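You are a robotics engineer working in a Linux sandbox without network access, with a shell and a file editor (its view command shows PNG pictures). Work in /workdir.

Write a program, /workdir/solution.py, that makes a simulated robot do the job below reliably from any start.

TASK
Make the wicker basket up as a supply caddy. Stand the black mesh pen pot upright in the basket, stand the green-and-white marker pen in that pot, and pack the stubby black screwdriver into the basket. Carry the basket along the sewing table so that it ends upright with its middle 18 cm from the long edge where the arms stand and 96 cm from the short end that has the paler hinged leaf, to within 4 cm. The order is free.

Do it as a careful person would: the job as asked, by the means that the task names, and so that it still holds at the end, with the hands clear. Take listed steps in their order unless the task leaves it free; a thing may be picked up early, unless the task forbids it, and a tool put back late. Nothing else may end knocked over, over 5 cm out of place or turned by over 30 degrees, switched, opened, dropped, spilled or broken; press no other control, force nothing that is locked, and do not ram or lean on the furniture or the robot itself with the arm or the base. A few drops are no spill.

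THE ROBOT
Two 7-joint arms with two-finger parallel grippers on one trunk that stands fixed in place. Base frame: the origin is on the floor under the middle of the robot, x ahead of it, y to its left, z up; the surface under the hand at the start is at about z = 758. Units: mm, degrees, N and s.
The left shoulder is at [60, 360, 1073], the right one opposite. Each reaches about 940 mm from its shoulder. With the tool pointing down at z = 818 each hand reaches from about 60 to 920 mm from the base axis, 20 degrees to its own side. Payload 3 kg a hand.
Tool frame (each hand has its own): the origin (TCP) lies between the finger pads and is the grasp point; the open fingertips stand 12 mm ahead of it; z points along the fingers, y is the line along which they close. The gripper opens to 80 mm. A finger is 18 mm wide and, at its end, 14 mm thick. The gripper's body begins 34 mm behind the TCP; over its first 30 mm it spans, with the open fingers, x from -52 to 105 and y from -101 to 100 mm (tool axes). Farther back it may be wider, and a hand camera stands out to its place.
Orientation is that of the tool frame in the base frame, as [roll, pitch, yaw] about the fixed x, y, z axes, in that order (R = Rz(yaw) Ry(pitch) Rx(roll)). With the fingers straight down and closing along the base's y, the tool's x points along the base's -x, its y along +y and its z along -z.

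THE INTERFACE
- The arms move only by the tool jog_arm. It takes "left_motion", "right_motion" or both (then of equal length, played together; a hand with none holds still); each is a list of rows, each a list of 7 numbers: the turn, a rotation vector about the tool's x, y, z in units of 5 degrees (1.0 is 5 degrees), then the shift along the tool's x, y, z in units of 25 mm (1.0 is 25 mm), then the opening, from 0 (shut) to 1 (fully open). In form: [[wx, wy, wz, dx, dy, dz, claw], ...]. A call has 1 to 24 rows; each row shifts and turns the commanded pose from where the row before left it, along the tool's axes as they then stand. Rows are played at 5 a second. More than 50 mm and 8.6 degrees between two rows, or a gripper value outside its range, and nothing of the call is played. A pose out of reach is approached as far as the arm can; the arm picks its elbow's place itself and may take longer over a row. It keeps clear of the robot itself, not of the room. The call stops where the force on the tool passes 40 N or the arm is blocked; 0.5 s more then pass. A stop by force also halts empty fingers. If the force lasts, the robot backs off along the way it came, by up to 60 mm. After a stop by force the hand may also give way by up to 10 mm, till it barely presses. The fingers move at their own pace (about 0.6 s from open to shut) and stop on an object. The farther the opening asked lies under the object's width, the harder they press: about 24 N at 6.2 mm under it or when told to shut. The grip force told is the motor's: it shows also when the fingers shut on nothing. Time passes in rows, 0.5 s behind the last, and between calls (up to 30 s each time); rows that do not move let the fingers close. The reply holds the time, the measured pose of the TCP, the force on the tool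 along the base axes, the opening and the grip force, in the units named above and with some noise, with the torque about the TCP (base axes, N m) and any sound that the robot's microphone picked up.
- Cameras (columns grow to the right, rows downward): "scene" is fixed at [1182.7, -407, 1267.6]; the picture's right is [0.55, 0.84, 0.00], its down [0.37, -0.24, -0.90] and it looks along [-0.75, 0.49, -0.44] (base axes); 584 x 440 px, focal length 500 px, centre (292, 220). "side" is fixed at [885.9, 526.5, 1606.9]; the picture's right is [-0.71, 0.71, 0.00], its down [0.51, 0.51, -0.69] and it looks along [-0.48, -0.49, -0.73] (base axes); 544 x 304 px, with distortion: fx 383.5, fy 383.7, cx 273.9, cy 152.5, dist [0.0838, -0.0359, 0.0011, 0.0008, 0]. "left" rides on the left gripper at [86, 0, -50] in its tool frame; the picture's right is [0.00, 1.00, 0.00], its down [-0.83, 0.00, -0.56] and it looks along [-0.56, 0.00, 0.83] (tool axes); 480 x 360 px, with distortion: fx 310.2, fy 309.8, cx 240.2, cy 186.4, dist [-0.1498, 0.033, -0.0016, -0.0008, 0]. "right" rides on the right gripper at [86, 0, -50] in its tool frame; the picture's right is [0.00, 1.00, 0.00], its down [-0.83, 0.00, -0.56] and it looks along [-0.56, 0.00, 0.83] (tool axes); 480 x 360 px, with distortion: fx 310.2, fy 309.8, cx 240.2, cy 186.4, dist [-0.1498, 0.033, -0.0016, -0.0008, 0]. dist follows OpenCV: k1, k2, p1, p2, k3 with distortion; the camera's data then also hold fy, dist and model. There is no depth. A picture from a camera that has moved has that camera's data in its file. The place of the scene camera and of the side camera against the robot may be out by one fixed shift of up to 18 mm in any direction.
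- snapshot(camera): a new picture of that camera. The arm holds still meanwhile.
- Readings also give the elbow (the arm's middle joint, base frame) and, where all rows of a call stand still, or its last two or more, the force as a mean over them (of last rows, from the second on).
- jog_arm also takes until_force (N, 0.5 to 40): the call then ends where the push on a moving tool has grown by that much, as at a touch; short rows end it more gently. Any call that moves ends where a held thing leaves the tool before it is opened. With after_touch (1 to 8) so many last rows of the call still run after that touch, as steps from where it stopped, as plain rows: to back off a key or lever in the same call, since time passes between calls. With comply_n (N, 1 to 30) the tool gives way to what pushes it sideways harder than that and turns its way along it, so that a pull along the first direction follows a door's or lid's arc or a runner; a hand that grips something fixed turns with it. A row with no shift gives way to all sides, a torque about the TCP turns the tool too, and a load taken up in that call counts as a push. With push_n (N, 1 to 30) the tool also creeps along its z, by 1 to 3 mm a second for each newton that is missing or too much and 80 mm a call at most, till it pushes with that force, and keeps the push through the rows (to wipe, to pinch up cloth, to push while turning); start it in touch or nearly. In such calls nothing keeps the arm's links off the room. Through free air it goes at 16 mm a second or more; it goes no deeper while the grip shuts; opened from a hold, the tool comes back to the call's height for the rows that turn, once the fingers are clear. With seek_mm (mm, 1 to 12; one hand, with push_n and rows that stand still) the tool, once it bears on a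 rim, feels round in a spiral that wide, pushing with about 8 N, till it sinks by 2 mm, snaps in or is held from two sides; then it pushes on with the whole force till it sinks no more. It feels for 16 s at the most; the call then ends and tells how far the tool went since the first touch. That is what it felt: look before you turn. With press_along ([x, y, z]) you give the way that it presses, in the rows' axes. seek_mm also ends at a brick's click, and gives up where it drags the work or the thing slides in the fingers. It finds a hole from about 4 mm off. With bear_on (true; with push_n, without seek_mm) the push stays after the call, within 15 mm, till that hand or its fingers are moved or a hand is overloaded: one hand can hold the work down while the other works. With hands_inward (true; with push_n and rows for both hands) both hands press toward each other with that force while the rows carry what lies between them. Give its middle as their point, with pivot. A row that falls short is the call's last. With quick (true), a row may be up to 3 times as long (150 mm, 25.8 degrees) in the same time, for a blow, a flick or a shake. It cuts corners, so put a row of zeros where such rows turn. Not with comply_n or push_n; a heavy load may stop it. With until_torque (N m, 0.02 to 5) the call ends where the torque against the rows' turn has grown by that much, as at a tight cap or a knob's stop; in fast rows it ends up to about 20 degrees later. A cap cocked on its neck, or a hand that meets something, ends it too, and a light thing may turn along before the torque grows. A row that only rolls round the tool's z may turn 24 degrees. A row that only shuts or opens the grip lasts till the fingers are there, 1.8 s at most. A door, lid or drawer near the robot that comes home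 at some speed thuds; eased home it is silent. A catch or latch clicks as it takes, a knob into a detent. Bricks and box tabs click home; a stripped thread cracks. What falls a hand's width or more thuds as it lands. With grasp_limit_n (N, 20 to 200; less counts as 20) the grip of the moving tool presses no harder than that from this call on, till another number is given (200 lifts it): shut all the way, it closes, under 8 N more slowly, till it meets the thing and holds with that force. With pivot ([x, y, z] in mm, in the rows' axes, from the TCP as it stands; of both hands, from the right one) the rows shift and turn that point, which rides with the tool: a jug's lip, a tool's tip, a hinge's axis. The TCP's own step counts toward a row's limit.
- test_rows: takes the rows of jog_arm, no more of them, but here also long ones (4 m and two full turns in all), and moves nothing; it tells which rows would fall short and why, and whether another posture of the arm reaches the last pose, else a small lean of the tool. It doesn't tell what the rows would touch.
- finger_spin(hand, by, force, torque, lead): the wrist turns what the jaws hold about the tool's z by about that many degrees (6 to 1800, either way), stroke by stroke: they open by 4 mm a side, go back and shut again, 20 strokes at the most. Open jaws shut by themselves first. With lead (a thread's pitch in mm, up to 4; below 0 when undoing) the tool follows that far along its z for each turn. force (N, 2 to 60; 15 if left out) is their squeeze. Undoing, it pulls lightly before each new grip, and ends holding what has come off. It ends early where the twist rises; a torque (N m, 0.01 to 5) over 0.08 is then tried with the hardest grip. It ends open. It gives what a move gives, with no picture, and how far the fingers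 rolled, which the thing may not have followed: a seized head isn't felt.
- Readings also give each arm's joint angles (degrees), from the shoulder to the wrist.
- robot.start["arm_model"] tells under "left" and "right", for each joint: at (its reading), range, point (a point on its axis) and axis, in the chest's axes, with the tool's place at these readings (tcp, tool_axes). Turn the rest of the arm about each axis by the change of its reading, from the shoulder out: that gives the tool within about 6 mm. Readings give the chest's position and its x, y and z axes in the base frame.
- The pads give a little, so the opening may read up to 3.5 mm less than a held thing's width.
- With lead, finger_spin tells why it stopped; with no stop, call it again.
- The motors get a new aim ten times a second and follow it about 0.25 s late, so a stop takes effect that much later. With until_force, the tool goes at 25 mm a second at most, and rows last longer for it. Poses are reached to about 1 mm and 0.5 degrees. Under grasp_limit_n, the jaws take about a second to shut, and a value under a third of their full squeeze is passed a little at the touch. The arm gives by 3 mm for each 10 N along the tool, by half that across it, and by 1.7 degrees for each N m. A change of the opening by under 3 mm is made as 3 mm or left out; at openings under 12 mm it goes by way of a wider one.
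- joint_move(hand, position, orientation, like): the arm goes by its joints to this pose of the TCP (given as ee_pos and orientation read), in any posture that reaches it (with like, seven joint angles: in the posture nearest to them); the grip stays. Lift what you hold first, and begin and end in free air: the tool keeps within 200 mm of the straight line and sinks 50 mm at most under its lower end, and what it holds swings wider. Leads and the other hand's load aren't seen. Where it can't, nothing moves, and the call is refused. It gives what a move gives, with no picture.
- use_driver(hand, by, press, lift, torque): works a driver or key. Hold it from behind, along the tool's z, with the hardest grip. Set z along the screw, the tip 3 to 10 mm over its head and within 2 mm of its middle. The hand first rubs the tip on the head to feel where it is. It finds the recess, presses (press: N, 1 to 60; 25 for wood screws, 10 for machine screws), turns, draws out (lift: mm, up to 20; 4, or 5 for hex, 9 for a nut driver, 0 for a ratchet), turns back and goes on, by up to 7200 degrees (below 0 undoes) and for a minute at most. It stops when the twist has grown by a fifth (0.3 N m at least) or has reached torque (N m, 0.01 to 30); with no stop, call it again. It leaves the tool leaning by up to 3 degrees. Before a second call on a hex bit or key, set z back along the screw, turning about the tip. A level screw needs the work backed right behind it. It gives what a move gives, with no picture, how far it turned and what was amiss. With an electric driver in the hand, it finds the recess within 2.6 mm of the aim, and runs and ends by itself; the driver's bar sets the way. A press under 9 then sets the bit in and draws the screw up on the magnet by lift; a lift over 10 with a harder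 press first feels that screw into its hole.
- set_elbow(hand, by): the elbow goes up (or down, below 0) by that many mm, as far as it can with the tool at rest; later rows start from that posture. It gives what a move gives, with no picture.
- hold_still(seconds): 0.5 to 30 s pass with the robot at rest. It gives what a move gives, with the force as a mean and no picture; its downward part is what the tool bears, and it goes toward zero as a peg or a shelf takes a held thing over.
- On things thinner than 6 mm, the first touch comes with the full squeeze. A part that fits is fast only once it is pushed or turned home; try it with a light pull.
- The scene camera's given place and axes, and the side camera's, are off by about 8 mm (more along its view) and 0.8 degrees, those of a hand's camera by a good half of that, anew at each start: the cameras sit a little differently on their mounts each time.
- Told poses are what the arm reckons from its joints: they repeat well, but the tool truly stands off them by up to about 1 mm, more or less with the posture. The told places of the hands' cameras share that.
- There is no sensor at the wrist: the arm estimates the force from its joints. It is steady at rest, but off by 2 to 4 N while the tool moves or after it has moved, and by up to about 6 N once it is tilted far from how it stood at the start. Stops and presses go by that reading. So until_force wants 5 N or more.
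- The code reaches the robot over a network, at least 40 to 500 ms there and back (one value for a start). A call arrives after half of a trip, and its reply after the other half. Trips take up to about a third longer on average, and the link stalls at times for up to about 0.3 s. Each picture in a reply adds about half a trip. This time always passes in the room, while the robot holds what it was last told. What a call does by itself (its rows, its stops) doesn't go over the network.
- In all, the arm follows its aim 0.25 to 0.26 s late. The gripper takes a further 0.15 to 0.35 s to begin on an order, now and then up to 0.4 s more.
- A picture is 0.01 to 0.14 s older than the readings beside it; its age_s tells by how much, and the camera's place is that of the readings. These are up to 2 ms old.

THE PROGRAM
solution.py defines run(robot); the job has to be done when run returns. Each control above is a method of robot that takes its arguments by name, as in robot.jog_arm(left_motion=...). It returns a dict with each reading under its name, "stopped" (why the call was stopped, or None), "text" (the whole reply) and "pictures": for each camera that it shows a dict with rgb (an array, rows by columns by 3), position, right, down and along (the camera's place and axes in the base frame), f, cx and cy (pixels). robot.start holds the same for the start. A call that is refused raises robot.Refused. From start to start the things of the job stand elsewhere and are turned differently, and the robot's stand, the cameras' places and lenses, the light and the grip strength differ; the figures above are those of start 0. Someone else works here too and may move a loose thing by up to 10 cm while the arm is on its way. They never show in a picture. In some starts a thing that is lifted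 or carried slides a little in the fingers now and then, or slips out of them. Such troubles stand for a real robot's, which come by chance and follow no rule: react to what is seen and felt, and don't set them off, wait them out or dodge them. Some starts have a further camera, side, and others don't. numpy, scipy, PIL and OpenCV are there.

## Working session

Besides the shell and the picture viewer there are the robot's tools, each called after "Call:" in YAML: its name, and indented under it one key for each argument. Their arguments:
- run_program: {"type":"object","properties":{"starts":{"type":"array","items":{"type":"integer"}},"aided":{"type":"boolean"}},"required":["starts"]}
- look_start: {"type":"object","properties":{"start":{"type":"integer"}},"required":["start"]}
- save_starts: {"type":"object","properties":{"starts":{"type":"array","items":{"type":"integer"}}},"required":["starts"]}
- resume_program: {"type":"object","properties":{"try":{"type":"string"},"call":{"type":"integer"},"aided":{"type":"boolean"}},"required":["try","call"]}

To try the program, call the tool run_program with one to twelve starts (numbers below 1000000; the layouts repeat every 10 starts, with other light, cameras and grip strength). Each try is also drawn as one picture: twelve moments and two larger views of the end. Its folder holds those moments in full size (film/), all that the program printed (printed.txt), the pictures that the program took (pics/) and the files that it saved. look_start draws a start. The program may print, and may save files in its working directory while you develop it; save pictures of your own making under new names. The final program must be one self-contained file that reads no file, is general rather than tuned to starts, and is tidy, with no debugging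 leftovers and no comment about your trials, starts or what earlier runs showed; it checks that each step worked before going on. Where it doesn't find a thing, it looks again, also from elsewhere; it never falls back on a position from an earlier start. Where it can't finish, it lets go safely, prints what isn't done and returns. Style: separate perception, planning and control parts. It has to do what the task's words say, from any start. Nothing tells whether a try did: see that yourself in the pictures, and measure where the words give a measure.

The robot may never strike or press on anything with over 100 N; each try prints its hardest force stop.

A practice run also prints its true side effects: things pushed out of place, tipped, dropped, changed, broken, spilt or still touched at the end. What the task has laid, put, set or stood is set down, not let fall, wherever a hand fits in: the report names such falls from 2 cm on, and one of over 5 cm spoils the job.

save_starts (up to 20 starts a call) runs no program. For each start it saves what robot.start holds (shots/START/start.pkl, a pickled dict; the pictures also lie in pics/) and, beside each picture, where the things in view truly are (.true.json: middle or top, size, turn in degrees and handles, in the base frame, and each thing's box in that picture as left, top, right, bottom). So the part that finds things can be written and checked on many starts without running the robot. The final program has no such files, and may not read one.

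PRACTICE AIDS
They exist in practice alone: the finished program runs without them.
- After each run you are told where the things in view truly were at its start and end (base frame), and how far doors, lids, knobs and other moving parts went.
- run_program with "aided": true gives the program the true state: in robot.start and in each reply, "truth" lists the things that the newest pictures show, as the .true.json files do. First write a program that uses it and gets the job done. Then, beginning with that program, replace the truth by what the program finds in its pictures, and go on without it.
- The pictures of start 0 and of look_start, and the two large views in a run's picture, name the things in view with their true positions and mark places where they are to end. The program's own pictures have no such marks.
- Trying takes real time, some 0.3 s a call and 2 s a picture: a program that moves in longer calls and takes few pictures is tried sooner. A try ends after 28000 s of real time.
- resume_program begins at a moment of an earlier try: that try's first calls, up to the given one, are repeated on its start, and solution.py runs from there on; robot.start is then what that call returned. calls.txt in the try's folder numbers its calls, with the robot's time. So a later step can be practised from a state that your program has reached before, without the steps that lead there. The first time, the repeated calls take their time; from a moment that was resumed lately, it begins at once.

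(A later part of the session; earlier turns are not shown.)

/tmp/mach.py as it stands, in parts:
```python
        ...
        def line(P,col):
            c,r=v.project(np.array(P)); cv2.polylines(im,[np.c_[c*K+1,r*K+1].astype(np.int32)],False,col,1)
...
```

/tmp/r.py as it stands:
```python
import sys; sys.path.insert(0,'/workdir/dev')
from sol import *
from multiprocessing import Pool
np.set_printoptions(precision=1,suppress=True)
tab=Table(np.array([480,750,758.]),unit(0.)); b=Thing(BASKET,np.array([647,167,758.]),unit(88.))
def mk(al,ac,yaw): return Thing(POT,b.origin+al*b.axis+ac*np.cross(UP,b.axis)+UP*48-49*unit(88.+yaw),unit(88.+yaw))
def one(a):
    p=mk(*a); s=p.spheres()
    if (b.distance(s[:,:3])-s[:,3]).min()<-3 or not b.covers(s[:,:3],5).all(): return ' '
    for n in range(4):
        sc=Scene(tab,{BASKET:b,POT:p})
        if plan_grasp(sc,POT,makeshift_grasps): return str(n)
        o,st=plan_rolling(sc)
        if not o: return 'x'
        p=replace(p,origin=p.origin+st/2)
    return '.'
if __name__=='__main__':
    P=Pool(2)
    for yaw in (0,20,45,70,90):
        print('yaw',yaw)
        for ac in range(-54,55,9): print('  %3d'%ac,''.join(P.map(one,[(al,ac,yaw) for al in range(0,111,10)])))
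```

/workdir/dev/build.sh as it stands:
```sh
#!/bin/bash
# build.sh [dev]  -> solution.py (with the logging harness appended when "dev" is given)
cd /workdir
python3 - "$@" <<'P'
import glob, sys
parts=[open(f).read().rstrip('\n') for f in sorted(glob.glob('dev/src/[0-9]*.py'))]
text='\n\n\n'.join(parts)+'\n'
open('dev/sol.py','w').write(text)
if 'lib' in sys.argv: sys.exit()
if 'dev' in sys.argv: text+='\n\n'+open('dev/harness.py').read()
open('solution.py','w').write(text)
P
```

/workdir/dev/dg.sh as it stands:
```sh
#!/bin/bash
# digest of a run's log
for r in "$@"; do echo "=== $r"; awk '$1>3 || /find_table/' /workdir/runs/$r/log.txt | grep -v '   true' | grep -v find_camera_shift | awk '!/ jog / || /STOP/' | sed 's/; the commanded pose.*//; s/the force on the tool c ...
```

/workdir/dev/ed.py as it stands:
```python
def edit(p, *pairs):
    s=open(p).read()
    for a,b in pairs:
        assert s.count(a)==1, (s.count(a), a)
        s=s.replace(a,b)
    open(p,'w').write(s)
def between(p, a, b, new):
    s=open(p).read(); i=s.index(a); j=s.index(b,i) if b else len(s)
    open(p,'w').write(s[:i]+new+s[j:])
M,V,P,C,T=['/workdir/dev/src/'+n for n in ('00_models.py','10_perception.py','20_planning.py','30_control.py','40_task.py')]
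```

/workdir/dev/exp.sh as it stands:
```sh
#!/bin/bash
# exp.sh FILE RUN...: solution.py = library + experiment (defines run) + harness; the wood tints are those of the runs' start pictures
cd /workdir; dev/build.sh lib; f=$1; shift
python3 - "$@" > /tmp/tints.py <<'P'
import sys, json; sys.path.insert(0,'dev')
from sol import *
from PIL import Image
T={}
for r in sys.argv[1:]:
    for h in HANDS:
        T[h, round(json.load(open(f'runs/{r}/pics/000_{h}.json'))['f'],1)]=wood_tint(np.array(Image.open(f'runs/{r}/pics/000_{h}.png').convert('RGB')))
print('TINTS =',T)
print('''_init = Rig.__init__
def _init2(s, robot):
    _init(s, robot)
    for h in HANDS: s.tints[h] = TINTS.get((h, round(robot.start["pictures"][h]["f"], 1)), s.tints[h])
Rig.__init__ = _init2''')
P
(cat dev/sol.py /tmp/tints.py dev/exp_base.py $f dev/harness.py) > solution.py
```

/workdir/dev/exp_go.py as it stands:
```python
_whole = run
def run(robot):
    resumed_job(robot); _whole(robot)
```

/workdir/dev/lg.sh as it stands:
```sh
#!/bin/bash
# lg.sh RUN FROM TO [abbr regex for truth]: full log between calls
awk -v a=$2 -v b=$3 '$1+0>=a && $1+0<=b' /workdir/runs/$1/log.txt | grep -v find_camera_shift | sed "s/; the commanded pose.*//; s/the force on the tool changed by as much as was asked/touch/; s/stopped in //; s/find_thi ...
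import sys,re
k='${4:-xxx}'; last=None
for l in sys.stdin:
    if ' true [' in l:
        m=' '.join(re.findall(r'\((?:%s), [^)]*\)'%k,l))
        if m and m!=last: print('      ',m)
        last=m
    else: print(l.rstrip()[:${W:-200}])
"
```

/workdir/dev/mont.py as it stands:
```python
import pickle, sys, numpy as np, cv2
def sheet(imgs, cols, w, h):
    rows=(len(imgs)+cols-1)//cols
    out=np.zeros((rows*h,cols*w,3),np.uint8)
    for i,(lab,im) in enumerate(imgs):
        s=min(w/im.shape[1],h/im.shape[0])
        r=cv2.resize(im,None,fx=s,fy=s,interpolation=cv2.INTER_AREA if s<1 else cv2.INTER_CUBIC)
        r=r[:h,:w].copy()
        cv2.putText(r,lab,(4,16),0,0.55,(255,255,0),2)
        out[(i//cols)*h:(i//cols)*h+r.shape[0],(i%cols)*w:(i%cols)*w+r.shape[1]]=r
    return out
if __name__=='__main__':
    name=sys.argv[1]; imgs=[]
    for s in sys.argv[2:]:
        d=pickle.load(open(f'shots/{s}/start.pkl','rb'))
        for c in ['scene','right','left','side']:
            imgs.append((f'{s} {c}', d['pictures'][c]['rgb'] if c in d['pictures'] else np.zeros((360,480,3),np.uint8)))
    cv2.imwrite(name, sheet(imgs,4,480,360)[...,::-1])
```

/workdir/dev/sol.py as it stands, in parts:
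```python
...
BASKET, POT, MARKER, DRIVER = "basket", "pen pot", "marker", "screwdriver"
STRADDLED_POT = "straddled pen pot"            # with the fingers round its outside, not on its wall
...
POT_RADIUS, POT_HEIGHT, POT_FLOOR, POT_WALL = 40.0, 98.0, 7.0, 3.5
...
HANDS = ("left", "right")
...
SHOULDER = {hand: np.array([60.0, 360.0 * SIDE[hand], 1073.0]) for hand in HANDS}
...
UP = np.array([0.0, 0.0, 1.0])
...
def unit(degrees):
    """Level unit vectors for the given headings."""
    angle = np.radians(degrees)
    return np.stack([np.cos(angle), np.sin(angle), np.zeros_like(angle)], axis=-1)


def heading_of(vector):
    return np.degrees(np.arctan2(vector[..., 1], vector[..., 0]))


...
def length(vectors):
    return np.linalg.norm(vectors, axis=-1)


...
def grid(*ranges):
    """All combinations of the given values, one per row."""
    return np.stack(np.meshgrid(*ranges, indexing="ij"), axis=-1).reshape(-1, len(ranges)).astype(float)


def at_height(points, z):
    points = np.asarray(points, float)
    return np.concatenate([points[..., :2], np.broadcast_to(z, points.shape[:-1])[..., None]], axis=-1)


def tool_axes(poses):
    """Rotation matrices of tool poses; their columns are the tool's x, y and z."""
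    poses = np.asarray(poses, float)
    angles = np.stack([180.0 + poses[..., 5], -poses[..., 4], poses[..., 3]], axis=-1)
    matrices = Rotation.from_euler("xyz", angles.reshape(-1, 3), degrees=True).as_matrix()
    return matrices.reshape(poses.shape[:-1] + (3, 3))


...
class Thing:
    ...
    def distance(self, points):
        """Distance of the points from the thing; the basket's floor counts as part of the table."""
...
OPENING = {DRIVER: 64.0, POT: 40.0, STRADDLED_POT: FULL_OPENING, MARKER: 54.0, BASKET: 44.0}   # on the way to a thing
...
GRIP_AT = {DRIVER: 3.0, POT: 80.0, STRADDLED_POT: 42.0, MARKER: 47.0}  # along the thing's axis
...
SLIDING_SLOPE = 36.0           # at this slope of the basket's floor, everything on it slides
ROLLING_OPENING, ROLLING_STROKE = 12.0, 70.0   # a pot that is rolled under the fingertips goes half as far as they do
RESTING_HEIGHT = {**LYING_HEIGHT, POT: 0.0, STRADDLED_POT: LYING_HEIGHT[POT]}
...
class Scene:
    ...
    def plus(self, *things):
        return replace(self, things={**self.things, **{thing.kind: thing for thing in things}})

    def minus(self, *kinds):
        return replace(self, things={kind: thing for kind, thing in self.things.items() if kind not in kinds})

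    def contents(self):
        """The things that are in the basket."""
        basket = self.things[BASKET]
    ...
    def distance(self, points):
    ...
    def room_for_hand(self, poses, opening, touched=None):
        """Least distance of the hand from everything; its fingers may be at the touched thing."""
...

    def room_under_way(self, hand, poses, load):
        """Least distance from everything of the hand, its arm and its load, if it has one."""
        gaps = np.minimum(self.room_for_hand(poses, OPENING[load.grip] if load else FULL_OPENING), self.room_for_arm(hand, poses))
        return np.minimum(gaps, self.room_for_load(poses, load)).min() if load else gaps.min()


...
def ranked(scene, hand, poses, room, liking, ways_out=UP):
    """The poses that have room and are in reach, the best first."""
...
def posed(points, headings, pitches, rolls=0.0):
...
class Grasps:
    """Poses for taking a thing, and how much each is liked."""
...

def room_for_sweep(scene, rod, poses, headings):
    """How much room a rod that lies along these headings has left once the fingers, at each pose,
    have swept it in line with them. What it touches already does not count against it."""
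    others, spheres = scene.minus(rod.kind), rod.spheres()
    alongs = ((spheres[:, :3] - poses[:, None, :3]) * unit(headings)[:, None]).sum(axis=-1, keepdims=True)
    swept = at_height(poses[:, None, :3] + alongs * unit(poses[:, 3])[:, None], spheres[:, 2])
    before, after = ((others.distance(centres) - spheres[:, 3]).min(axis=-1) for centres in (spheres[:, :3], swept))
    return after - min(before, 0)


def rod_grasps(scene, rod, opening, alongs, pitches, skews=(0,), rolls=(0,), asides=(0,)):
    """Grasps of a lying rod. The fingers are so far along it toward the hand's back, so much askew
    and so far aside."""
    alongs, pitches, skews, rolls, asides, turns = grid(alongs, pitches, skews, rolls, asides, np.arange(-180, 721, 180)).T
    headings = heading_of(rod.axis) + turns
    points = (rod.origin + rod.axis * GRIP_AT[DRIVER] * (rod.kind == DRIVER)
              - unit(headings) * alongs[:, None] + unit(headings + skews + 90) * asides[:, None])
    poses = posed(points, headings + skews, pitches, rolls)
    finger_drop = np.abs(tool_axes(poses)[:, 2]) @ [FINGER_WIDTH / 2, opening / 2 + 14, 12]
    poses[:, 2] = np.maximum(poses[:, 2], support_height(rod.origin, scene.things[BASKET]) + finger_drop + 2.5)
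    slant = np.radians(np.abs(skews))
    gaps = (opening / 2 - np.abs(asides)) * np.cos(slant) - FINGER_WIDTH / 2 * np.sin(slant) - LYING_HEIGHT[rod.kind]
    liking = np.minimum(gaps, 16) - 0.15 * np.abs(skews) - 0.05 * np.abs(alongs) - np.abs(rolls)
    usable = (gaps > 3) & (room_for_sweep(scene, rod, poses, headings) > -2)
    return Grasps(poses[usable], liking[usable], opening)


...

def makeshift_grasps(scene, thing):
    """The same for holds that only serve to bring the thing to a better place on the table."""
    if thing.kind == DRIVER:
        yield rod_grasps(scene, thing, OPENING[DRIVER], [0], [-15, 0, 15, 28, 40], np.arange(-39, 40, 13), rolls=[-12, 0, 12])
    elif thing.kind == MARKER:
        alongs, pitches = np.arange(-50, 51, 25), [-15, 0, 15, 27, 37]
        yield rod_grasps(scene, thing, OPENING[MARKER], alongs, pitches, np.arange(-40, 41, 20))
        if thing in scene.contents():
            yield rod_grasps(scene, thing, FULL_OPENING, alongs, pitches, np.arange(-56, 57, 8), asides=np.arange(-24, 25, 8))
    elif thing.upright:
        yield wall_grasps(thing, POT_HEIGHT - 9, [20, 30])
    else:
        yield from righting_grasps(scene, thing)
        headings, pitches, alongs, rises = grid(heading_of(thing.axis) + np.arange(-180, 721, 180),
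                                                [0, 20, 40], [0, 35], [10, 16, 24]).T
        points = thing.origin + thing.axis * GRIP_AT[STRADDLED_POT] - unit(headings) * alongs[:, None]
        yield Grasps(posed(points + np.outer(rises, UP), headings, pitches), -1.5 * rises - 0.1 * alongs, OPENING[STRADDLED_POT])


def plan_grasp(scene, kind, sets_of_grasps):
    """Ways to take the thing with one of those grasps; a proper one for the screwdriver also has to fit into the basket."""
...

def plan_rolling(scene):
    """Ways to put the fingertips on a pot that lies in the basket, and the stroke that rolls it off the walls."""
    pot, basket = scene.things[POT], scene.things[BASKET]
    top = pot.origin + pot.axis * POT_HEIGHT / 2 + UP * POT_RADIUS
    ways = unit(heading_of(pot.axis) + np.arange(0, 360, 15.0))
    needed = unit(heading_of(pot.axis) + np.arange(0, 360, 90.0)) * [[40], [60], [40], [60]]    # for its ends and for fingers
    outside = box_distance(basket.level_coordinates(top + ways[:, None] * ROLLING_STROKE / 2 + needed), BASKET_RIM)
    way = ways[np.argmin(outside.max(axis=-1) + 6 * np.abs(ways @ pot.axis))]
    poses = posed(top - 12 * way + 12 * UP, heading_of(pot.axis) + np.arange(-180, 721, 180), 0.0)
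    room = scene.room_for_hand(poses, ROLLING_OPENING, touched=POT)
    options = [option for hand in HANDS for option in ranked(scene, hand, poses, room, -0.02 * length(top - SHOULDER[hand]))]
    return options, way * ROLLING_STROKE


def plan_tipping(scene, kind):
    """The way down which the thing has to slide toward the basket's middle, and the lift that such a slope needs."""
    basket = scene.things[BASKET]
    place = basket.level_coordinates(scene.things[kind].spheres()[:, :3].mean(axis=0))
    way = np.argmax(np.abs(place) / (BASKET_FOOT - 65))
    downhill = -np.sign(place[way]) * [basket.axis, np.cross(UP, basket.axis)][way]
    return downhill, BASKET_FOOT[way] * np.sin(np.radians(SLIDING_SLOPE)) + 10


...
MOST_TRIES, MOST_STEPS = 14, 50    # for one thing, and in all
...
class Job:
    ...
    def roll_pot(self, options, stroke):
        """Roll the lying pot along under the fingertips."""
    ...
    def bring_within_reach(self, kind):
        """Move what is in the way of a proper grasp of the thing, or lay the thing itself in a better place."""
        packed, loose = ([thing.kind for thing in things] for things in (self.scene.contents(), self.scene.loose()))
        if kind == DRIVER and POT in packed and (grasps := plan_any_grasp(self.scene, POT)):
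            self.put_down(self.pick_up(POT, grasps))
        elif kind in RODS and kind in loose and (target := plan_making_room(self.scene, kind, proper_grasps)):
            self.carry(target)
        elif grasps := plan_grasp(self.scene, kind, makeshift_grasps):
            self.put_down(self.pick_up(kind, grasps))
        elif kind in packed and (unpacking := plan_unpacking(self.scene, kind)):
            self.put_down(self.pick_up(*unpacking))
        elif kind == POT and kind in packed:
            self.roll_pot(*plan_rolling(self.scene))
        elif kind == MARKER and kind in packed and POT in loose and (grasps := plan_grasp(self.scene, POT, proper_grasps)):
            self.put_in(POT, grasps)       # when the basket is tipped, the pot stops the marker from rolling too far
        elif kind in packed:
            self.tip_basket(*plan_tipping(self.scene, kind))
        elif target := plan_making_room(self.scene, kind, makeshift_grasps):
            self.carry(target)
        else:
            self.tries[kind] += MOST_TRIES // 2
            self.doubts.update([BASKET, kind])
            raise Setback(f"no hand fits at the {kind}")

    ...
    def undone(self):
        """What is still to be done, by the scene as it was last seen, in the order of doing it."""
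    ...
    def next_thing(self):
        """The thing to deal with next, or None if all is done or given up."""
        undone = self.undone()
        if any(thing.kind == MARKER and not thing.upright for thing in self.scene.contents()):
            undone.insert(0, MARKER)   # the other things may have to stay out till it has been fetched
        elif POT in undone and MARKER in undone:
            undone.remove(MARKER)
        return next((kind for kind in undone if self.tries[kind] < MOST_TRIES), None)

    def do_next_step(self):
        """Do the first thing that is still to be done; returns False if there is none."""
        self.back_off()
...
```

```bash
cd /workdir; W=140 dev/dg.sh 039_start64 | grep  '>> \(tip\|roll\|pick\|put_\|bring\|carry\)\|PRINT'; echo; W=140 dev/dg.sh 038_start64 | grep  '>> \(tip\|roll\|pick\|put_\|bring\|carry\)\|PRINT\|pen pot score 0.[5-9]' | head -70
```

```text
 56 415.0 >> bring_within_reach pen pot
 56 415.0 >> pick_up pen pot 
 68 442.6 >> put_down left
 81 466.1 >> bring_within_reach pen pot
 81 466.1 >> pick_up pen pot 
 91 488.2 >> put_down left
101 508.8 >> put_in pen pot 
103 513.9 >> pick_up pen pot 
126 554.3 >> put_in marker 
128 558.8 >> pick_up marker 
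155 609.8 >> carry [ 655.4 -210.6 758. ]
181 670.9 PRINT Done: the caddy is made up and stands at its place.

 5 262.2 v1 pen pot score 0.65 at [660.4 150.3 806. ] hd -90 el 0 ERR [ 5.4 -6.7 -6. ] 0 (tilt 82) 2.8s
 69 388.2 PRINT Setback: the screwdriver is nowhere to be seen.
 69 388.2 >> bring_within_reach pen pot
 69 388.2 >> roll_pot [-70. -0.8 0. ]
 69 388.2 PRINT Setback: no pose that has room is within reach.
 72 391.4 v31 pen pot score 0.51 at [655.4 162.4 806. ] hd -88 el 0 ERR [ 0.4 5.4 -6. ] 0 (tilt 82) 1.0s
 75 395.0 v32 pen pot score 0.51 at [657.7 158.9 806. ] hd 91 el 0 ERR [ 2.7 1.9 -6. ] 0 (tilt 82) 1.1s
 78 398.7 v33 pen pot score 0.67 at [653.7 149.9 806. ] hd -90 el 0 ERR [-1.3 -7.1 -6. ] 0 (tilt 82) 1.2s
 78 398.7 >> bring_within_reach pen pot
 78 398.7 >> roll_pot [-70. 0. 0.]
 87 418.5 v34 pen pot score 0.51 at [655.6 165.7 806. ] hd -87 el 0 ERR [ 0.6 4.7 -5. ] 0 (tilt 83) 1.0s
 93 425.5 v36 pen pot score 0.69 at [655. 154.1 806. ] hd -89 el 0 ERR [ 0. -6.9 -5. ] 0 (tilt 83) 1.2s
 93 425.5 >> bring_within_reach pen pot
 93 425.5 >> roll_pot [-70. -0.8 0. ]
102 445.8 v37 pen pot score 0.50 at [655.8 163.3 806. ] hd 90 el 0 ERR [ 0.8 2.3 -5. ] 0 (tilt 83) 1.0s
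105 449.4 v38 pen pot score 0.51 at [650.7 161.2 806. ] hd 92 el 0 ERR [-4.3 0.2 -5. ] 0 (tilt 83) 0.8s
108 452.6 v39 pen pot score 0.70 at [654.8 154.7 806. ] hd -88 el 0 ERR [-0.2 -6.3 -5. ] 0 (tilt 83) 1.2s
108 452.6 >> bring_within_reach pen pot
108 452.6 >> roll_pot [-70. -2.3 0. ]
117 472.6 v40 pen pot score 0.50 at [657.5 171.9 806. ] hd -88 el 0 ERR [ 2.5 4.9 -5. ] 0 (tilt 83) 1.0s
123 479.7 v42 pen pot score 0.70 at [654.3 160.3 806. ] hd -90 el 0 ERR [-0.7 -6.7 -5. ] 0 (tilt 83) 1.2s
123 479.7 >> bring_within_reach pen pot
123 479.7 >> roll_pot [-70. 0. 0.]
132 499.2 v43 pen pot score 0.51 at [654.9 170.5 806. ] hd -90 el 0 ERR [-0.1 5.5 -5. ] 0 (tilt 83) 1.0s
135 502.9 v44 pen pot score 0.50 at [652.8 166.5 806. ] hd 91 el 0 ERR [-2.2 1.5 -5. ] 0 (tilt 83) 1.1s
138 506.3 v45 pen pot score 0.70 at [653.3 160. 806. ] hd -90 el 0 ERR [-1.7 -5. -5. ] 0 (tilt 83) 1.3s
138 506.3 >> bring_within_reach pen pot
138 506.3 >> roll_pot [-70. 0. 0.]
147 526.4 v46 pen pot score 0.51 at [658.5 163.7 806. ] hd 88 el 0 ERR [ 3.5 0.7 -4. ] 0 (tilt 84) 0.9s
153 533.6 v48 pen pot score 0.71 at [652.9 157.2 806. ] hd -89 el 0 ERR [-2.1 -5.8 -4. ] 0 (tilt 84) 1.2s
153 533.6 >> bring_within_reach pen pot
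153 533.6 >> roll_pot [-70. -1.5 0. ]
162 553.4 v49 pen pot score 0.55 at [647.1 178.6 806. ] hd -80 el 0 ERR [-0.9 0.6 -4. ] 0 (tilt 85) 1.1s
162 553.4 >> bring_within_reach pen pot
162 553.4 >> roll_pot [-68.9 -12.2 0. ]
171 574.4 v50 pen pot score 0.59 at [652.8 185.4 806. ] hd -93 el 0 ERR [-2.2 3.4 -4. ] 0 (tilt 85) 1.0s
171 574.4 >> bring_within_reach pen pot
171 574.4 >> roll_pot [-69.9 3.8 0. ]
180 595.3 v51 pen pot score 0.53 at [647.2 182.8 806. ] hd -89 el 0 ERR [-2.8 2.8 -3. ] 0 (tilt 85) 1.0s
180 595.3 >> bring_within_reach pen pot
180 595.3 >> roll_pot [-70. -0.8 0. ]
189 615.9 v52 pen pot score 0.52 at [648.2 173.9 806. ] hd -86 el 0 ERR [ 2.2 0.9 -3. ] 0 (tilt 85) 0.9s
189 615.9 >> bring_within_reach pen pot
189 615.9 >> roll_pot [-69.8 -5.3 0. ]
198 636.8 v53 pen pot score 0.57 at [638. 181.3 806. ] hd -84 el 0 ERR [-2. 1.3 0. ] 0 (tilt 90) 0.9s
198 636.8 >> bring_within_reach pen pot
198 636.8 >> roll_pot [-69.7 -6.9 0. ]
208 658.5 v54 pen pot score 0.57 at [609. 176.3 806. ] hd 109 el 0 ERR [ 0. -1.7 1. ] 0 (tilt 91) 1.0s
208 658.5 >> bring_within_reach pen pot
208 658.5 >> pick_up pen pot 
214 672.5 v55 pen pot score 0.54 at [607. 178.4 806. ] hd -76 el 0 ERR [-2. 0.4 1. ] 0 (tilt 91) 1.2s
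214 672.5 PRINT Setback: the pen pot has been moved.
214 672.5 >> bring_within_reach pen pot
214 672.5 >> pick_up pen pot 
220 687.1 v56 pen pot score 0.65 at [609.5 180.1 806. ] hd -72 el 0 ERR [0.5 2.1 1. ] 0 (tilt 91) 1.2s
222 691.9 v57 pen pot score 0.72 at [607.5 181. 806. ] hd -71 el 0 ERR [-1.5 3. 1. ] 0 (tilt 91) 1.3s
225 700.4 PRINT Setback: the pen pot has left the left hand.
230 706.6 v58 pen pot score 0.58 at [608.3 178.6 806. ] hd -73 el 0 ERR [-0.7 0.6 1. ] 0 (tilt 90) 0.9s
233 710.2 v59 pen pot score 0.69 at [608.6 179.3 806. ] hd -72 el 0 ERR [-0.4 1.3 1. ] 0 (tilt 90) 1.2s
236 715.6 >> carry [ 653.3 -194.7 758. ]
261 766.9 v65 pen pot score 0.57 at [ 688.6 -168.4 806. ] hd -69 el 0 ERR [ 0.6 0.6 -6. ] 0 (tilt 88) 1.0s
262 772.3 PRINT Not done: pack the screwdriver into the basket.
262 772.3 PRINT Not done: stand the pen pot in the basket.
262 772.3 PRINT Not done: stand the marker in the pot.
```

```bash
cd /workdir; dev/lg.sh 038_start64 80 86 'pen|scr|bas' | cut -c1-200; dev/lg.sh 038_start64 222 226 'pen|scr' | cut -c1-200; W=150 dev/dg.sh 038_start64 | grep 'screwdriver score' | awk '{print $3,$6,$(NF-7),$(NF-6),$(NF-5)}' | tr '\n' ';' | cut -c1-900;  python3 dev/vshow.py 038_start64:33,34,42,49,53,54
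```

```text
 80 402.2 jog left 5 [665.0, 149.5, 917.6] [-179.9, -0.2, 89.9] F [-0.8, 0.6, -1.9] o 79.7 q7 -67.4
       (bas, [600. 169. 808.], -91.0, 0) (pen, [655. 157. 812.], -175.0, 82) (scr, [593. 144. 784.], -2.0, 161)
 81 403.7 jog left 1 [665.1, 149.7, 917.7] [-179.9, -0.1, 89.9] F [-0.7, 0.6, -1.9] o 12.0 q7 -67.4
 82 409.0 jog left 24 uf [665.5, 149.7, 866.7] [-179.9, -0.1, 89.9] F [-0.5, -0.7, 0.0] o 12.0 q7 -66.7 STOP row 23 (left hand): touch
       (bas, [600. 169. 808.], -91.0, 0) (pen, [655. 157. 812.], -175.0, 82) (scr, [593. 144. 784.], -2.0, 160)
 83 412.6 jog left 14 [596.6, 149.5, 878.9] [179.4, 0.1, 90.0] F [0.0, 1.3, 9.8] o 12.0 q7 -64.4
       (bas, [600. 169. 808.], -91.0, 0) (pen, [629. 158. 829.], -158.0, 84) (scr, [593. 144. 784.], -2.0, 160)
 84 415.1 jog left 9 uf [595.9, 150.3, 918.7] [179.9, 0.1, 90.0] F [-0.1, 0.6, -2.2] o 12.0 q7 -65.6
       (bas, [600. 169. 808.], -91.0, 0) (pen, [655. 161. 811.], -175.0, 83) (scr, [593. 144. 784.], -2.0, 160)
 84 415.1 >> review
 84 415.1 >> locate basket
 84 415.1 >> look_at [601. 168. 758.]
 86 418.5 jog left 7 [601.5, 127.1, 1094.8] [-179.9, -26.2, 89.7] F [-0.2, 1.1, -1.8] o 79.9 q7 -53.0
222 691.9 v57 pen pot score 0.72 at [607.5 181. 806. ] hd -71 el 0 ERR [-1.5 3. 1. ] 0 (tilt 91) 1.3s
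223 696.5 jog left 11 uf [605.5, 188.3, 830.0] [179.8, -0.1, 108.6] F [-3.1, -1.0, -0.2] o 79.7 q7 -46.7
       (pen, [609. 178. 805.], -164.0, 91) (scr, [552. 123. 782.], -17.0, 166)
224 698.5 jog left 1 [607.1, 187.4, 837.4] [179.8, 0.0, 108.7] F [-2.6, 2.3, 11.8] o 65.0 q7 -47.1
       (pen, [611. 178. 805.], -163.0, 91) (scr, [552. 123. 782.], -17.0, 166)
225 700.4 jog left 4 uf [607.8, 188.1, 857.3] [179.4, 0.2, 108.9] F [-1.9, -0.2, 3.5] o 0.0 q7 -47.4 STOP row 4 (left hand): the held thing left the tool
       (pen, [606. 177. 806.], -161.0, 90) (scr, [552. 123. 782.], -17.0, 166)
225 700.4 PRINT Setback: the pen pot has left the left hand.
226 702.1 jog left 1 [607.7, 188.0, 856.9] [179.5, 0.2, 108.9] F [-2.5, 0.7, -0.7] o 30.0 q7 -47.5
       (pen, [609. 178. 805.], -162.0, 90) (scr, [552. 123. 782.], -17.0, 166)
v1 0.52 [213.9 -18.7 -10.;v2 0.48 [160. 615.7 -10.;v3 0.31 [211.5 -8.6 -10.;v4 0.50 306.5 -385.3 -10.;v6 0.23 [267.5 -13. -10.;v7 0.50 308. -381.8 -10.;v8 0.31 194. -491.8 -10.;v9 0.41 [-0.4 0.2 -2.;v10 0.35 170.7 -507.4 -10.;v11 0.19 [223.4 592.2 -10.;v12 0.41 [-5.5 5.3 -2.;v13 0.42 [-0.5 1.2 -2.;v14 0.47 2. 0.4 -2.;v15 0.33 73.9 -37. -2.;v16 0.17 [-79.4 274.7 -10.;v17 0.33 68.8 -29.2 -2.;v18 0.29 [213. -10.1 -10.;v19 0.51 308.6 -381.8 -10.;v20 0.31 194.6 -490.8 -10.;v21 0.46 [-0.5 -0.3 -2.;v22 0.35 170.7 -506.9 -10.;v23 0.42 0. 2.7 -2.;v24 0.16 [222.4 592.3 -10.;v25 0.38 [-0.4 2.2 -2.;v26 0.39 [-0.5 1.2 -2.;v27 0.46 2. -1.1 -2.;v28 0.34 [82.4 52. -2.;v29 0.18 [-78.4 276.2 -10.;v30 0.33 59.3 -22.7 -2.;
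```

View /workdir/dev/m.png

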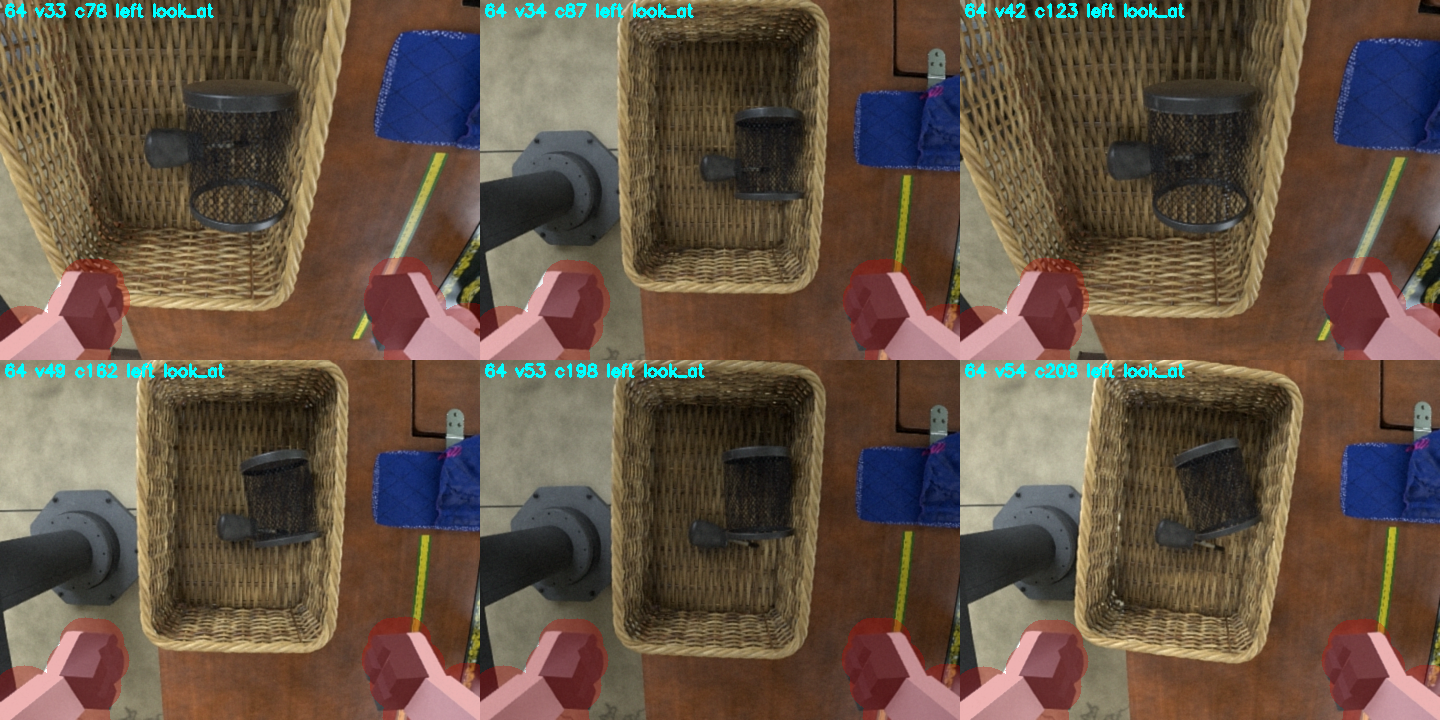

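```bash
cd /workdir; dev/lg.sh 039_start64 62 68 'pen' | grep -v 'v[0-9]' | cut -c1-160; cd dev; cat > /tmp/e.py <<'EOF'
from ed import *
between(P,'def makeshift_grasps(scene, thing):','def makeshift_grasps(scene, thing):','') if 0 else None
edit(P,
('''def makeshift_grasps(scene, thing):''','''def straddling_grasps(pot):
    """Grasps round a lying pot. A hand that leans sideways gets deeper into the basket."""
    leans = np.vstack([grid([0, 20, 40], [0]), grid([0], [-24, -16, -8, 8, 16, 24])])
    headings, alongs, rises, choices = grid(heading_of(pot.axis) + np.arange(-180, 721, 180), [0, 35], [10, 14, 18], range(len(leans))).T
    points = pot.origin + pot.axis * GRIP_AT[STRADDLED_POT] - unit(headings) * alongs[:, None]
    pitches, rolls = leans[choices.astype(int)].T
    ways_out = -tool_axes(posed(points, headings, 0.0, rolls))[..., 2]
    poses = posed(points + ways_out * rises[:, None], headings, pitches, rolls)
    return Grasps(poses, -1.5 * rises - 0.1 * alongs - 0.1 * np.abs(rolls), OPENING[STRADDLED_POT], ways_out)


def makeshift_grasps(scene, thing):'''),
('''        headings, pitches, alongs, rises = grid(heading_of(thing.axis) + np.arange(-180, 721, 180),
                                                [0, 20, 40], [0, 35], [10, 16, 24]).T
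        points = thing.origin + thing.axis * GRIP_AT[STRADDLED_POT] - unit(headings) * alongs[:, None]
        yield Grasps(posed(points + np.outer(rises, UP), headings, pitches), -1.5 * rises - 0.1 * alongs, OPENING[STRADDLED_POT])
''','''        yield straddling_grasps(thing)
'''))
EOF
PYTHONPATH=. python3 /tmp/e.py; cd ..; dev/build.sh lib; python3 /tmp/r.py | pr -5 -t -w 120 -l 14
```

```text
 63 433.8 jog left 13 uf [585.8, 181.8, 865.6] [-179.9, -20.1, 174.4] F [-1.4, 1.8, 1.5] o 79.7 q7 13.2
       (pen, [559. 182. 806.], -93.0, 90)
 65 438.1 jog left 11 uf [585.2, 182.8, 817.6] [-179.9, -19.5, 176.2] F [-2.6, 0.3, 2.6] o 79.9 q7 14.6
       (pen, [559. 182. 806.], -90.0, 90)
 66 439.4 jog left 1 [585.4, 183.1, 817.6] [-179.8, -19.8, 176.1] F [-2.2, 0.6, 3.4] o 79.2 q7 14.4
       (pen, [559. 183. 806.], -90.0, 90)
 67 441.1 jog left 5 uf [585.0, 183.3, 839.8] [179.7, -20.1, 176.3] F [-1.8, 0.4, -1.3] o 79.2 q7 14.7
       (pen, [559. 183. 828.], -91.0, 90)
 68 442.6 jog left 4 [585.6, 182.1, 926.0] [-179.8, -19.9, 176.1] F [-1.3, 2.8, -1.7] o 79.0 q7 13.9
       (pen, [559. 182. 914.], -91.0, 90)
 68 442.6 >> put_down left
yaw 0			yaw 20			yaw 45			yaw 70			yaw 90
  -54			  -54			  -54			  -54			  -54
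  -45 ..........	  -45			  -45			  -45			  -45
  -36 0000000000	  -36 0000.2221		  -36			  -36			  -36 0000000000
  -27 0000000000	  -27 000000000		  -27 000000000		  -27 0000000000	  -27 00000000001
  -18 0000000000	  -18 000000000		  -18 000000000		  -18 0000000000	  -18 00000000001
   -9 ..........	   -9 000000000		   -9 000000000		   -9 0000000000	   -9 00000000001
    0 ..........	    0 11.111111		    0 000000000		    0 0000000000	    0 00000000001
    9 ..........	    9 ....11111		    9 000000000		    9 0000000000	    9 00000000001
   18 0000000000	   18 33333....		   18 000000000		   18 0000000000	   18 00000000001
   27 0000000000	   27 000000222		   27 000000000		   27 0000000000	   27 00000000001
   36 0000000000	   36 000000000		   36			   36			   36 0000000000
   45 ..........	   45			   45			   45			   45
   54			   54			   54			   54			   54
```

```bash
cd /workdir/dev; cat > /tmp/e.py <<'EOF'
from ed import *
s=open(P).read()
a=s.index('def room_for_sweep('); b=s.index('def rod_grasps(')
s=s[:a]+'''def swept(rod, poses, headings):
    """Centres of the spheres of a rod that lies along these headings, once the fingers at each pose have swept it in line."""
    centres = rod.spheres()[:, :3]
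    alongs = ((centres - poses[:, None, :3]) * unit(headings)[:, None]).sum(axis=-1, keepdims=True)
    return at_height(poses[:, None, :3] + alongs * unit(poses[:, 3])[:, None], centres[:, 2])


'''+s[b:]
a=s.index('def plan_rolling('); b=s.index('def plan_tipping(')
s=s[:a]+'''def plan_rolling(scene):
    """Ways to put the fingertips on a lying pot, and a stroke that rolls it to where they fit round it; or None."""
    pot = scene.things[POT]
    strokes = []
    for way in unit(heading_of(pot.axis) + np.arange(0, 360, 30.0)):
        rolled = replace(pot, origin=pot.origin + way * ROLLING_STROKE / 2)
        if scene.room_to_shift(pot, rolled.spheres()[:, :3]) > -2:
            grasps = plan_grasp(scene.plus(rolled), POT, makeshift_grasps)
            strokes += [(grasp.merit - 15 * abs(way @ pot.axis), way) for grasp in grasps[:1]]
    if not strokes:
        return None
    way = max(strokes, key=lambda stroke: stroke[0])[1]
    top = pot.origin + pot.axis * POT_HEIGHT / 2 + UP * POT_RADIUS
    poses = posed(top + 12 * UP - 8 * way, heading_of(pot.axis) + np.arange(-180, 721, 180), 0.0)
    room = scene.room_for_hand(poses, ROLLING_OPENING, touched=POT)
    options = [option for hand in HANDS for option in ranked(scene, hand, poses, room, -0.02 * length(top - SHOULDER[hand]))]
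    return options and (options, way * ROLLING_STROKE)


'''+s[b:]
open(P,'w').write(s)
edit(P,
('(room_for_sweep(scene, rod, poses, headings) > -2)','(scene.room_to_shift(rod, swept(rod, poses, headings)) > -2)'),
('12.0, 70.0   #','12.0, 50.0   #'),
('''    def room_under_way(''','''    def room_to_shift(self, thing, centres):
        """Room that the thing has with its spheres at these centres; how close it is already does not count against it."""
        others, spheres = self.minus(thing.kind), thing.spheres()
        before, after = ((others.distance(points) - spheres[:, 3]).min(axis=-1) for points in (spheres[:, :3], centres))
        return after - min(before, 0)

    def room_under_way('''))
edit(T,
('''        elif kind == POT and kind in packed:
            self.roll_pot(*plan_rolling(self.scene))
''','''        elif kind == POT and kind in packed and self.tries[kind] % 3 and (rolling := plan_rolling(self.scene)):
            self.roll_pot(*rolling)        # every third time, tipping gets its turn
'''),
('''        if any(thing.kind == MARKER and not thing.upright for thing in self.scene.contents()):
            undone.insert(0, MARKER)   # the other things may have to stay out till it has been fetched
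        elif POT in undone and MARKER in undone:
            undone.remove(MARKER)
        return next((kind for kind in undone if self.tries[kind] < MOST_TRIES), None)
''','''        if POT in undone and MARKER in undone:
            undone.remove(MARKER)
        fallen = {thing.kind for thing in self.scene.contents() if not thing.upright}
        first = [kind for kind in (POT, MARKER) if kind in fallen]     # the others may have to stay out till these are fetched
        return next((kind for kind in first + undone if self.tries[kind] < MOST_TRIES), None)
'''))
EOF
PYTHONPATH=. python3 /tmp/e.py; cd ..; dev/build.sh lib; sed -i 's/o,st=plan_rolling(sc)/o,st=plan_rolling(sc) or (0,0)/' /tmp/r.py; time python3 /tmp/r.py | pr -5 -t -w 120 -l 14; dev/exp.sh dev/exp_go.py 037_start64
```

```text
yaw 0			yaw 20			yaw 45			yaw 70			yaw 90
  -54			  -54			  -54			  -54			  -54
  -45 1111111111	  -45			  -45			  -45			  -45
  -36 0000000000	  -36 000011111		  -36			  -36			  -36 0000000000
  -27 0000000000	  -27 000000000		  -27 000000000		  -27 0000000000	  -27 00000000001
  -18 0000000000	  -18 000000000		  -18 000000000		  -18 0000000000	  -18 00000000001
   -9 1111111111	   -9 000000000		   -9 000000000		   -9 0000000000	   -9 00000000001
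    0 1111111111	    0 111111111		    0 000000000		    0 0000000000	    0 00000000001
    9 1111111111	    9 111111111		    9 000000000		    9 0000000000	    9 00000000001
   18 0000000000	   18 111111111		   18 000000000		   18 0000000000	   18 00000000001
   27 0000000000	   27 000000111		   27 000000000		   27 0000000000	   27 00000000001
   36 0000000000	   36 000000000		   36			   36			   36 0000000000
   45 1111111111	   45			   45			   45			   45
   54			   54			   54			   54			   54
real	1m10.108s
user	1m16.536s
sys	0m19.356s
```

Call:
resume_program:
  try: "037_start64"
  call: 126
  aided: true

```text
start 64: the program ran to its end; ended at 719 s after 266 calls; force stops 0; side effects: pen pot tipped; picture: runs/040_start64/film.png
truly, at the start (base frame, mm): pen pot middle [693.0, 449.0, 807.0], turned -60.0 degrees; basket top [660.0, 50.0, 766.0], turned -90.0 degrees; marker pen middle [658.0, -384.0, 767.0], turned -142.0 degrees; stubby screwdriver middle [766.0, -176.0, 774.0], turned 19.0 degrees; finished-work basket middle [660.0, 50.0, 808.0], turned -90.0 degrees; table front top [660.0, -110.0, 758.0], turned -90.0 degrees; mobile phone middle [835.0, -365.0, 762.0], turned -86.0 degrees; hand crank middle [1050.0, -248.0, 956.0], turned to -0.0 degrees (shut 0.0, open 360.0)
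truly, at the end (base frame, mm): pen pot middle [614.0, -109.0, 805.0], turned -89.0 degrees; basket top [653.0, -195.0, 766.0], turned -90.0 degrees; marker pen middle [658.0, -385.0, 767.0], turned -145.0 degrees; stubby screwdriver middle [610.0, -224.0, 775.0], turned 4.0 degrees; finished-work basket middle [653.0, -195.0, 808.0], turned -90.0 degrees; table front top [660.0, -110.0, 758.0], turned -90.0 degrees
truly, parts that move: hand crank turns from 0 (shut) to 360 (open) degrees: -0 at the start, -0 to -0 on the way, -0 at the end; thread take-up lever slides from -35 (shut) to 12 (open) mm: -0 at the start, -0 to -0 on the way, -0 at the end; winder spindle turns from 0 (shut) to 360 (open) degrees: 0 at the start, 0 to 0 on the way, 0 at the end; hand wheel turns from 0 (shut) to 360 (open) degrees: -0 at the start, -0 to -0 on the way, -0 at the end; bobbin winder lever turns from 0 (shut) to 50 (open) degrees: 0 at the start, 0 to 0 on the way, 0 at the end; stitch length lever turns from 30 (shut) to -28 (open) degrees: 22 at the start, 22 to 22 on the way, 22 at the end; foot pressure screw turns from -180 (shut) to 180 (open) degrees: 0 at the start, 0 to 0 on the way, 0 at the end; thread tension dial turns from -120 (shut) to 120 (open) degrees: 0 at the start, 0 to 0 on the way, 0 at the end
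[98] Setback: the pen pot has been moved.
[105] Setback: the pen pot is not where it was.
[118] Setback: the pen pot is not where it was.
[131] Setback: the pen pot is not where it was.
[144] Setback: the pen pot is not where it was.
[155] Setback: the pen pot is not where it was.
[167] Setback: the pen pot is not where it was.
[178] Setback: the pen pot is not where it was.
[190] Setback: the pen pot is not where it was.
[201] Setback: the pen pot is not where it was.
[211] Setback: the pen pot is not where it was.
[232] Setback: the pen pot is not where it was.
[266] Not done: stand the pen pot in the basket.
[266] Not done: stand the marker in the pot.
```

```bash
cd /workdir; W=140 dev/dg.sh 040_start64 | grep  '>> \(tip\|roll\|pick\|put_\|bring\|carry\)\|PRINT\|pen pot score' | sed -n 4,40p; grep -o 'v[0-9]* pen pot' runs/040_start64/log.txt | wc -l; dev/lg.sh 040_start64 93 106 'pen' | grep jog | cut -c1-150
```

```text
 5 262.1 v4 pen pot score 0.35 at [ 809.6 -384.4 798. ] hd -13 el 0 ERR [ 154.6 -541.4 -14. ] 0 (tilt 82) 1.5s
 37 329.5 >> bring_within_reach pen pot
 37 329.5 >> roll_pot [50. 0.6 0. ]
 46 349.6 v18 pen pot score 0.50 at [700.6 159.1 806. ] hd 105 el 0 ERR [ 3.6 2.1 -6. ] 0 (tilt 82) 1.1s
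 49 353.4 v19 pen pot score 0.50 at [693.1 158.3 806. ] hd 104 el 0 ERR [-3.9 1.3 -6. ] 0 (tilt 82) 1.2s
 52 358.1 v20 pen pot score 0.67 at [698.7 150.9 806. ] hd -78 el 0 ERR [ 1.7 -6.1 -6. ] 0 (tilt 82) 1.3s
 52 358.1 >> bring_within_reach pen pot
 52 358.1 >> roll_pot [-48.8 -10.8 0. ]
 61 378.3 v21 pen pot score 0.51 at [694.1 168.3 806. ] hd -81 el 0 ERR [-0.9 4.3 -5. ] 0 (tilt 84) 1.1s
 64 382.1 v22 pen pot score 0.47 at [691. 164.8 806. ] hd 106 el 0 ERR [-4. 0.8 -5. ] 0 (tilt 84) 1.2s
 67 385.7 v23 pen pot score 0.71 at [695.7 159.1 806. ] hd -74 el 0 ERR [ 0.7 -4.9 -5. ] 0 (tilt 84) 1.4s
 67 385.7 >> bring_within_reach pen pot
 67 385.7 >> tip_basket [-1. -0.2 0. ] 
 93 439.9 v28 pen pot score 0.55 at [590.7 202.7 806. ] hd -166 el 0 ERR [-0.3 2.7 0. ] 0 (tilt 90) 0.9s
 93 439.9 >> bring_within_reach pen pot
 93 439.9 >> pick_up pen pot 
 98 450.8 v29 pen pot score 0.81 at [587.9 200. 806. ] hd 13 el 0 ERR [-3.1 0. 0. ] 0 (tilt 90) 1.2s
 98 450.8 PRINT Setback: the pen pot has been moved.
 98 450.8 >> bring_within_reach pen pot
 98 450.8 >> pick_up pen pot 
103 460.5 v30 pen pot score 0.39 at [592.9 200.6 806. ] hd 18 el 0 ERR [1.9 0.6 0. ] 0 (tilt 90) 1.1s
105 465.4 v31 pen pot score 0.36 at [601.9 183.2 806. ] hd -71 el 0 ERR [ 10.9 -16.8 0. ] 0 (tilt 90) 1.3s
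105 465.4 PRINT Setback: the pen pot is not where it was.
109 470.6 v32 pen pot score 0.61 at [589.8 200.1 806. ] hd 14 el 0 ERR [-1.2 0.1 0. ] 0 (tilt 90) 1.0s
112 474.3 v33 pen pot score 0.35 at [573.1 175. 806. ] hd -106 el 0 ERR [-17.9 -25. 0. ] 0 (tilt 90) 1.0s
112 474.3 v32 pen pot score 0.61 at [589.9 200.2 806. ] hd 14 el 0 ERR [-1.1 0.2 0. ] 0 (tilt 90) 0.9s
112 474.3 >> bring_within_reach pen pot
112 474.3 >> pick_up pen pot 
116 480.2 v34 pen pot score 0.41 at [592. 200.3 806. ] hd 18 el 0 ERR [1. 0.3 0. ] 0 (tilt 90) 1.0s
118 484.8 v35 pen pot score 0.35 at [623.1 211.1 806. ] hd -9 el 0 ERR [32.1 11.1 0. ] 0 (tilt 90) 1.2s
118 484.8 PRINT Setback: the pen pot is not where it was.
122 490.9 v36 pen pot score 0.62 at [589.9 200.7 806. ] hd 14 el 0 ERR [-1.1 0.7 0. ] 0 (tilt 90) 1.0s
125 494.4 v37 pen pot score 0.33 at [572.7 175.7 806. ] hd -106 el 0 ERR [-18.3 -24.3 0. ] 0 (tilt 90) 0.9s
125 494.4 v36 pen pot score 0.62 at [590. 200.4 806. ] hd 14 el 0 ERR [-1. 0.4 0. ] 0 (tilt 90) 0.9s
125 494.4 >> bring_within_reach pen pot
125 494.4 >> pick_up pen pot 
129 500.3 v38 pen pot score 0.42 at [592.3 200.4 806. ] hd 17 el 0 ERR [1.3 0.4 0. ] 0 (tilt 90) 1.1s
64
 95 447.3 jog left 24 [622.9, 175.1, 966.1] [-168.2, -6.5, 68.7] F [-0.2, 1.0, -0.8] o 79.7 q7 -79.9
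 96 449.9 jog left 9 [605.9, 172.3, 921.5] [-164.1, 0.3, 14.2] F [0.0, -0.3, -0.8] o 79.7 q7 -124.7
 97 450.8 jog left 1 [606.0, 172.2, 921.7] [-164.1, 0.3, 14.3] F [-0.1, -0.1, -0.8] o 79.7 q7 -124.6
100 458.1 jog left 24 [590.6, 166.5, 920.9] [167.5, 0.1, 172.9] F [-1.7, 0.0, -0.7] o 79.7 q7 30.2
101 459.6 jog left 4 [588.4, 165.8, 921.1] [164.0, 0.3, -166.7] F [-1.4, 1.1, -0.3] o 79.7 q7 49.5
102 460.5 jog left 1 [588.4, 165.9, 921.1] [164.0, 0.3, -166.7] F [-1.3, 1.2, -0.2] o 79.7 q7 49.4
104 465.4 jog left 14 uf [590.0, 182.1, 863.8] [163.9, -0.2, -162.5] F [1.3, 1.7, -1.1] o 79.7 q7 53.4
106 468.3 jog left 3 [589.8, 182.1, 893.5] [163.9, -0.2, -162.5] F [0.1, 1.5, -2.4] o 79.7 q7 52.0
```

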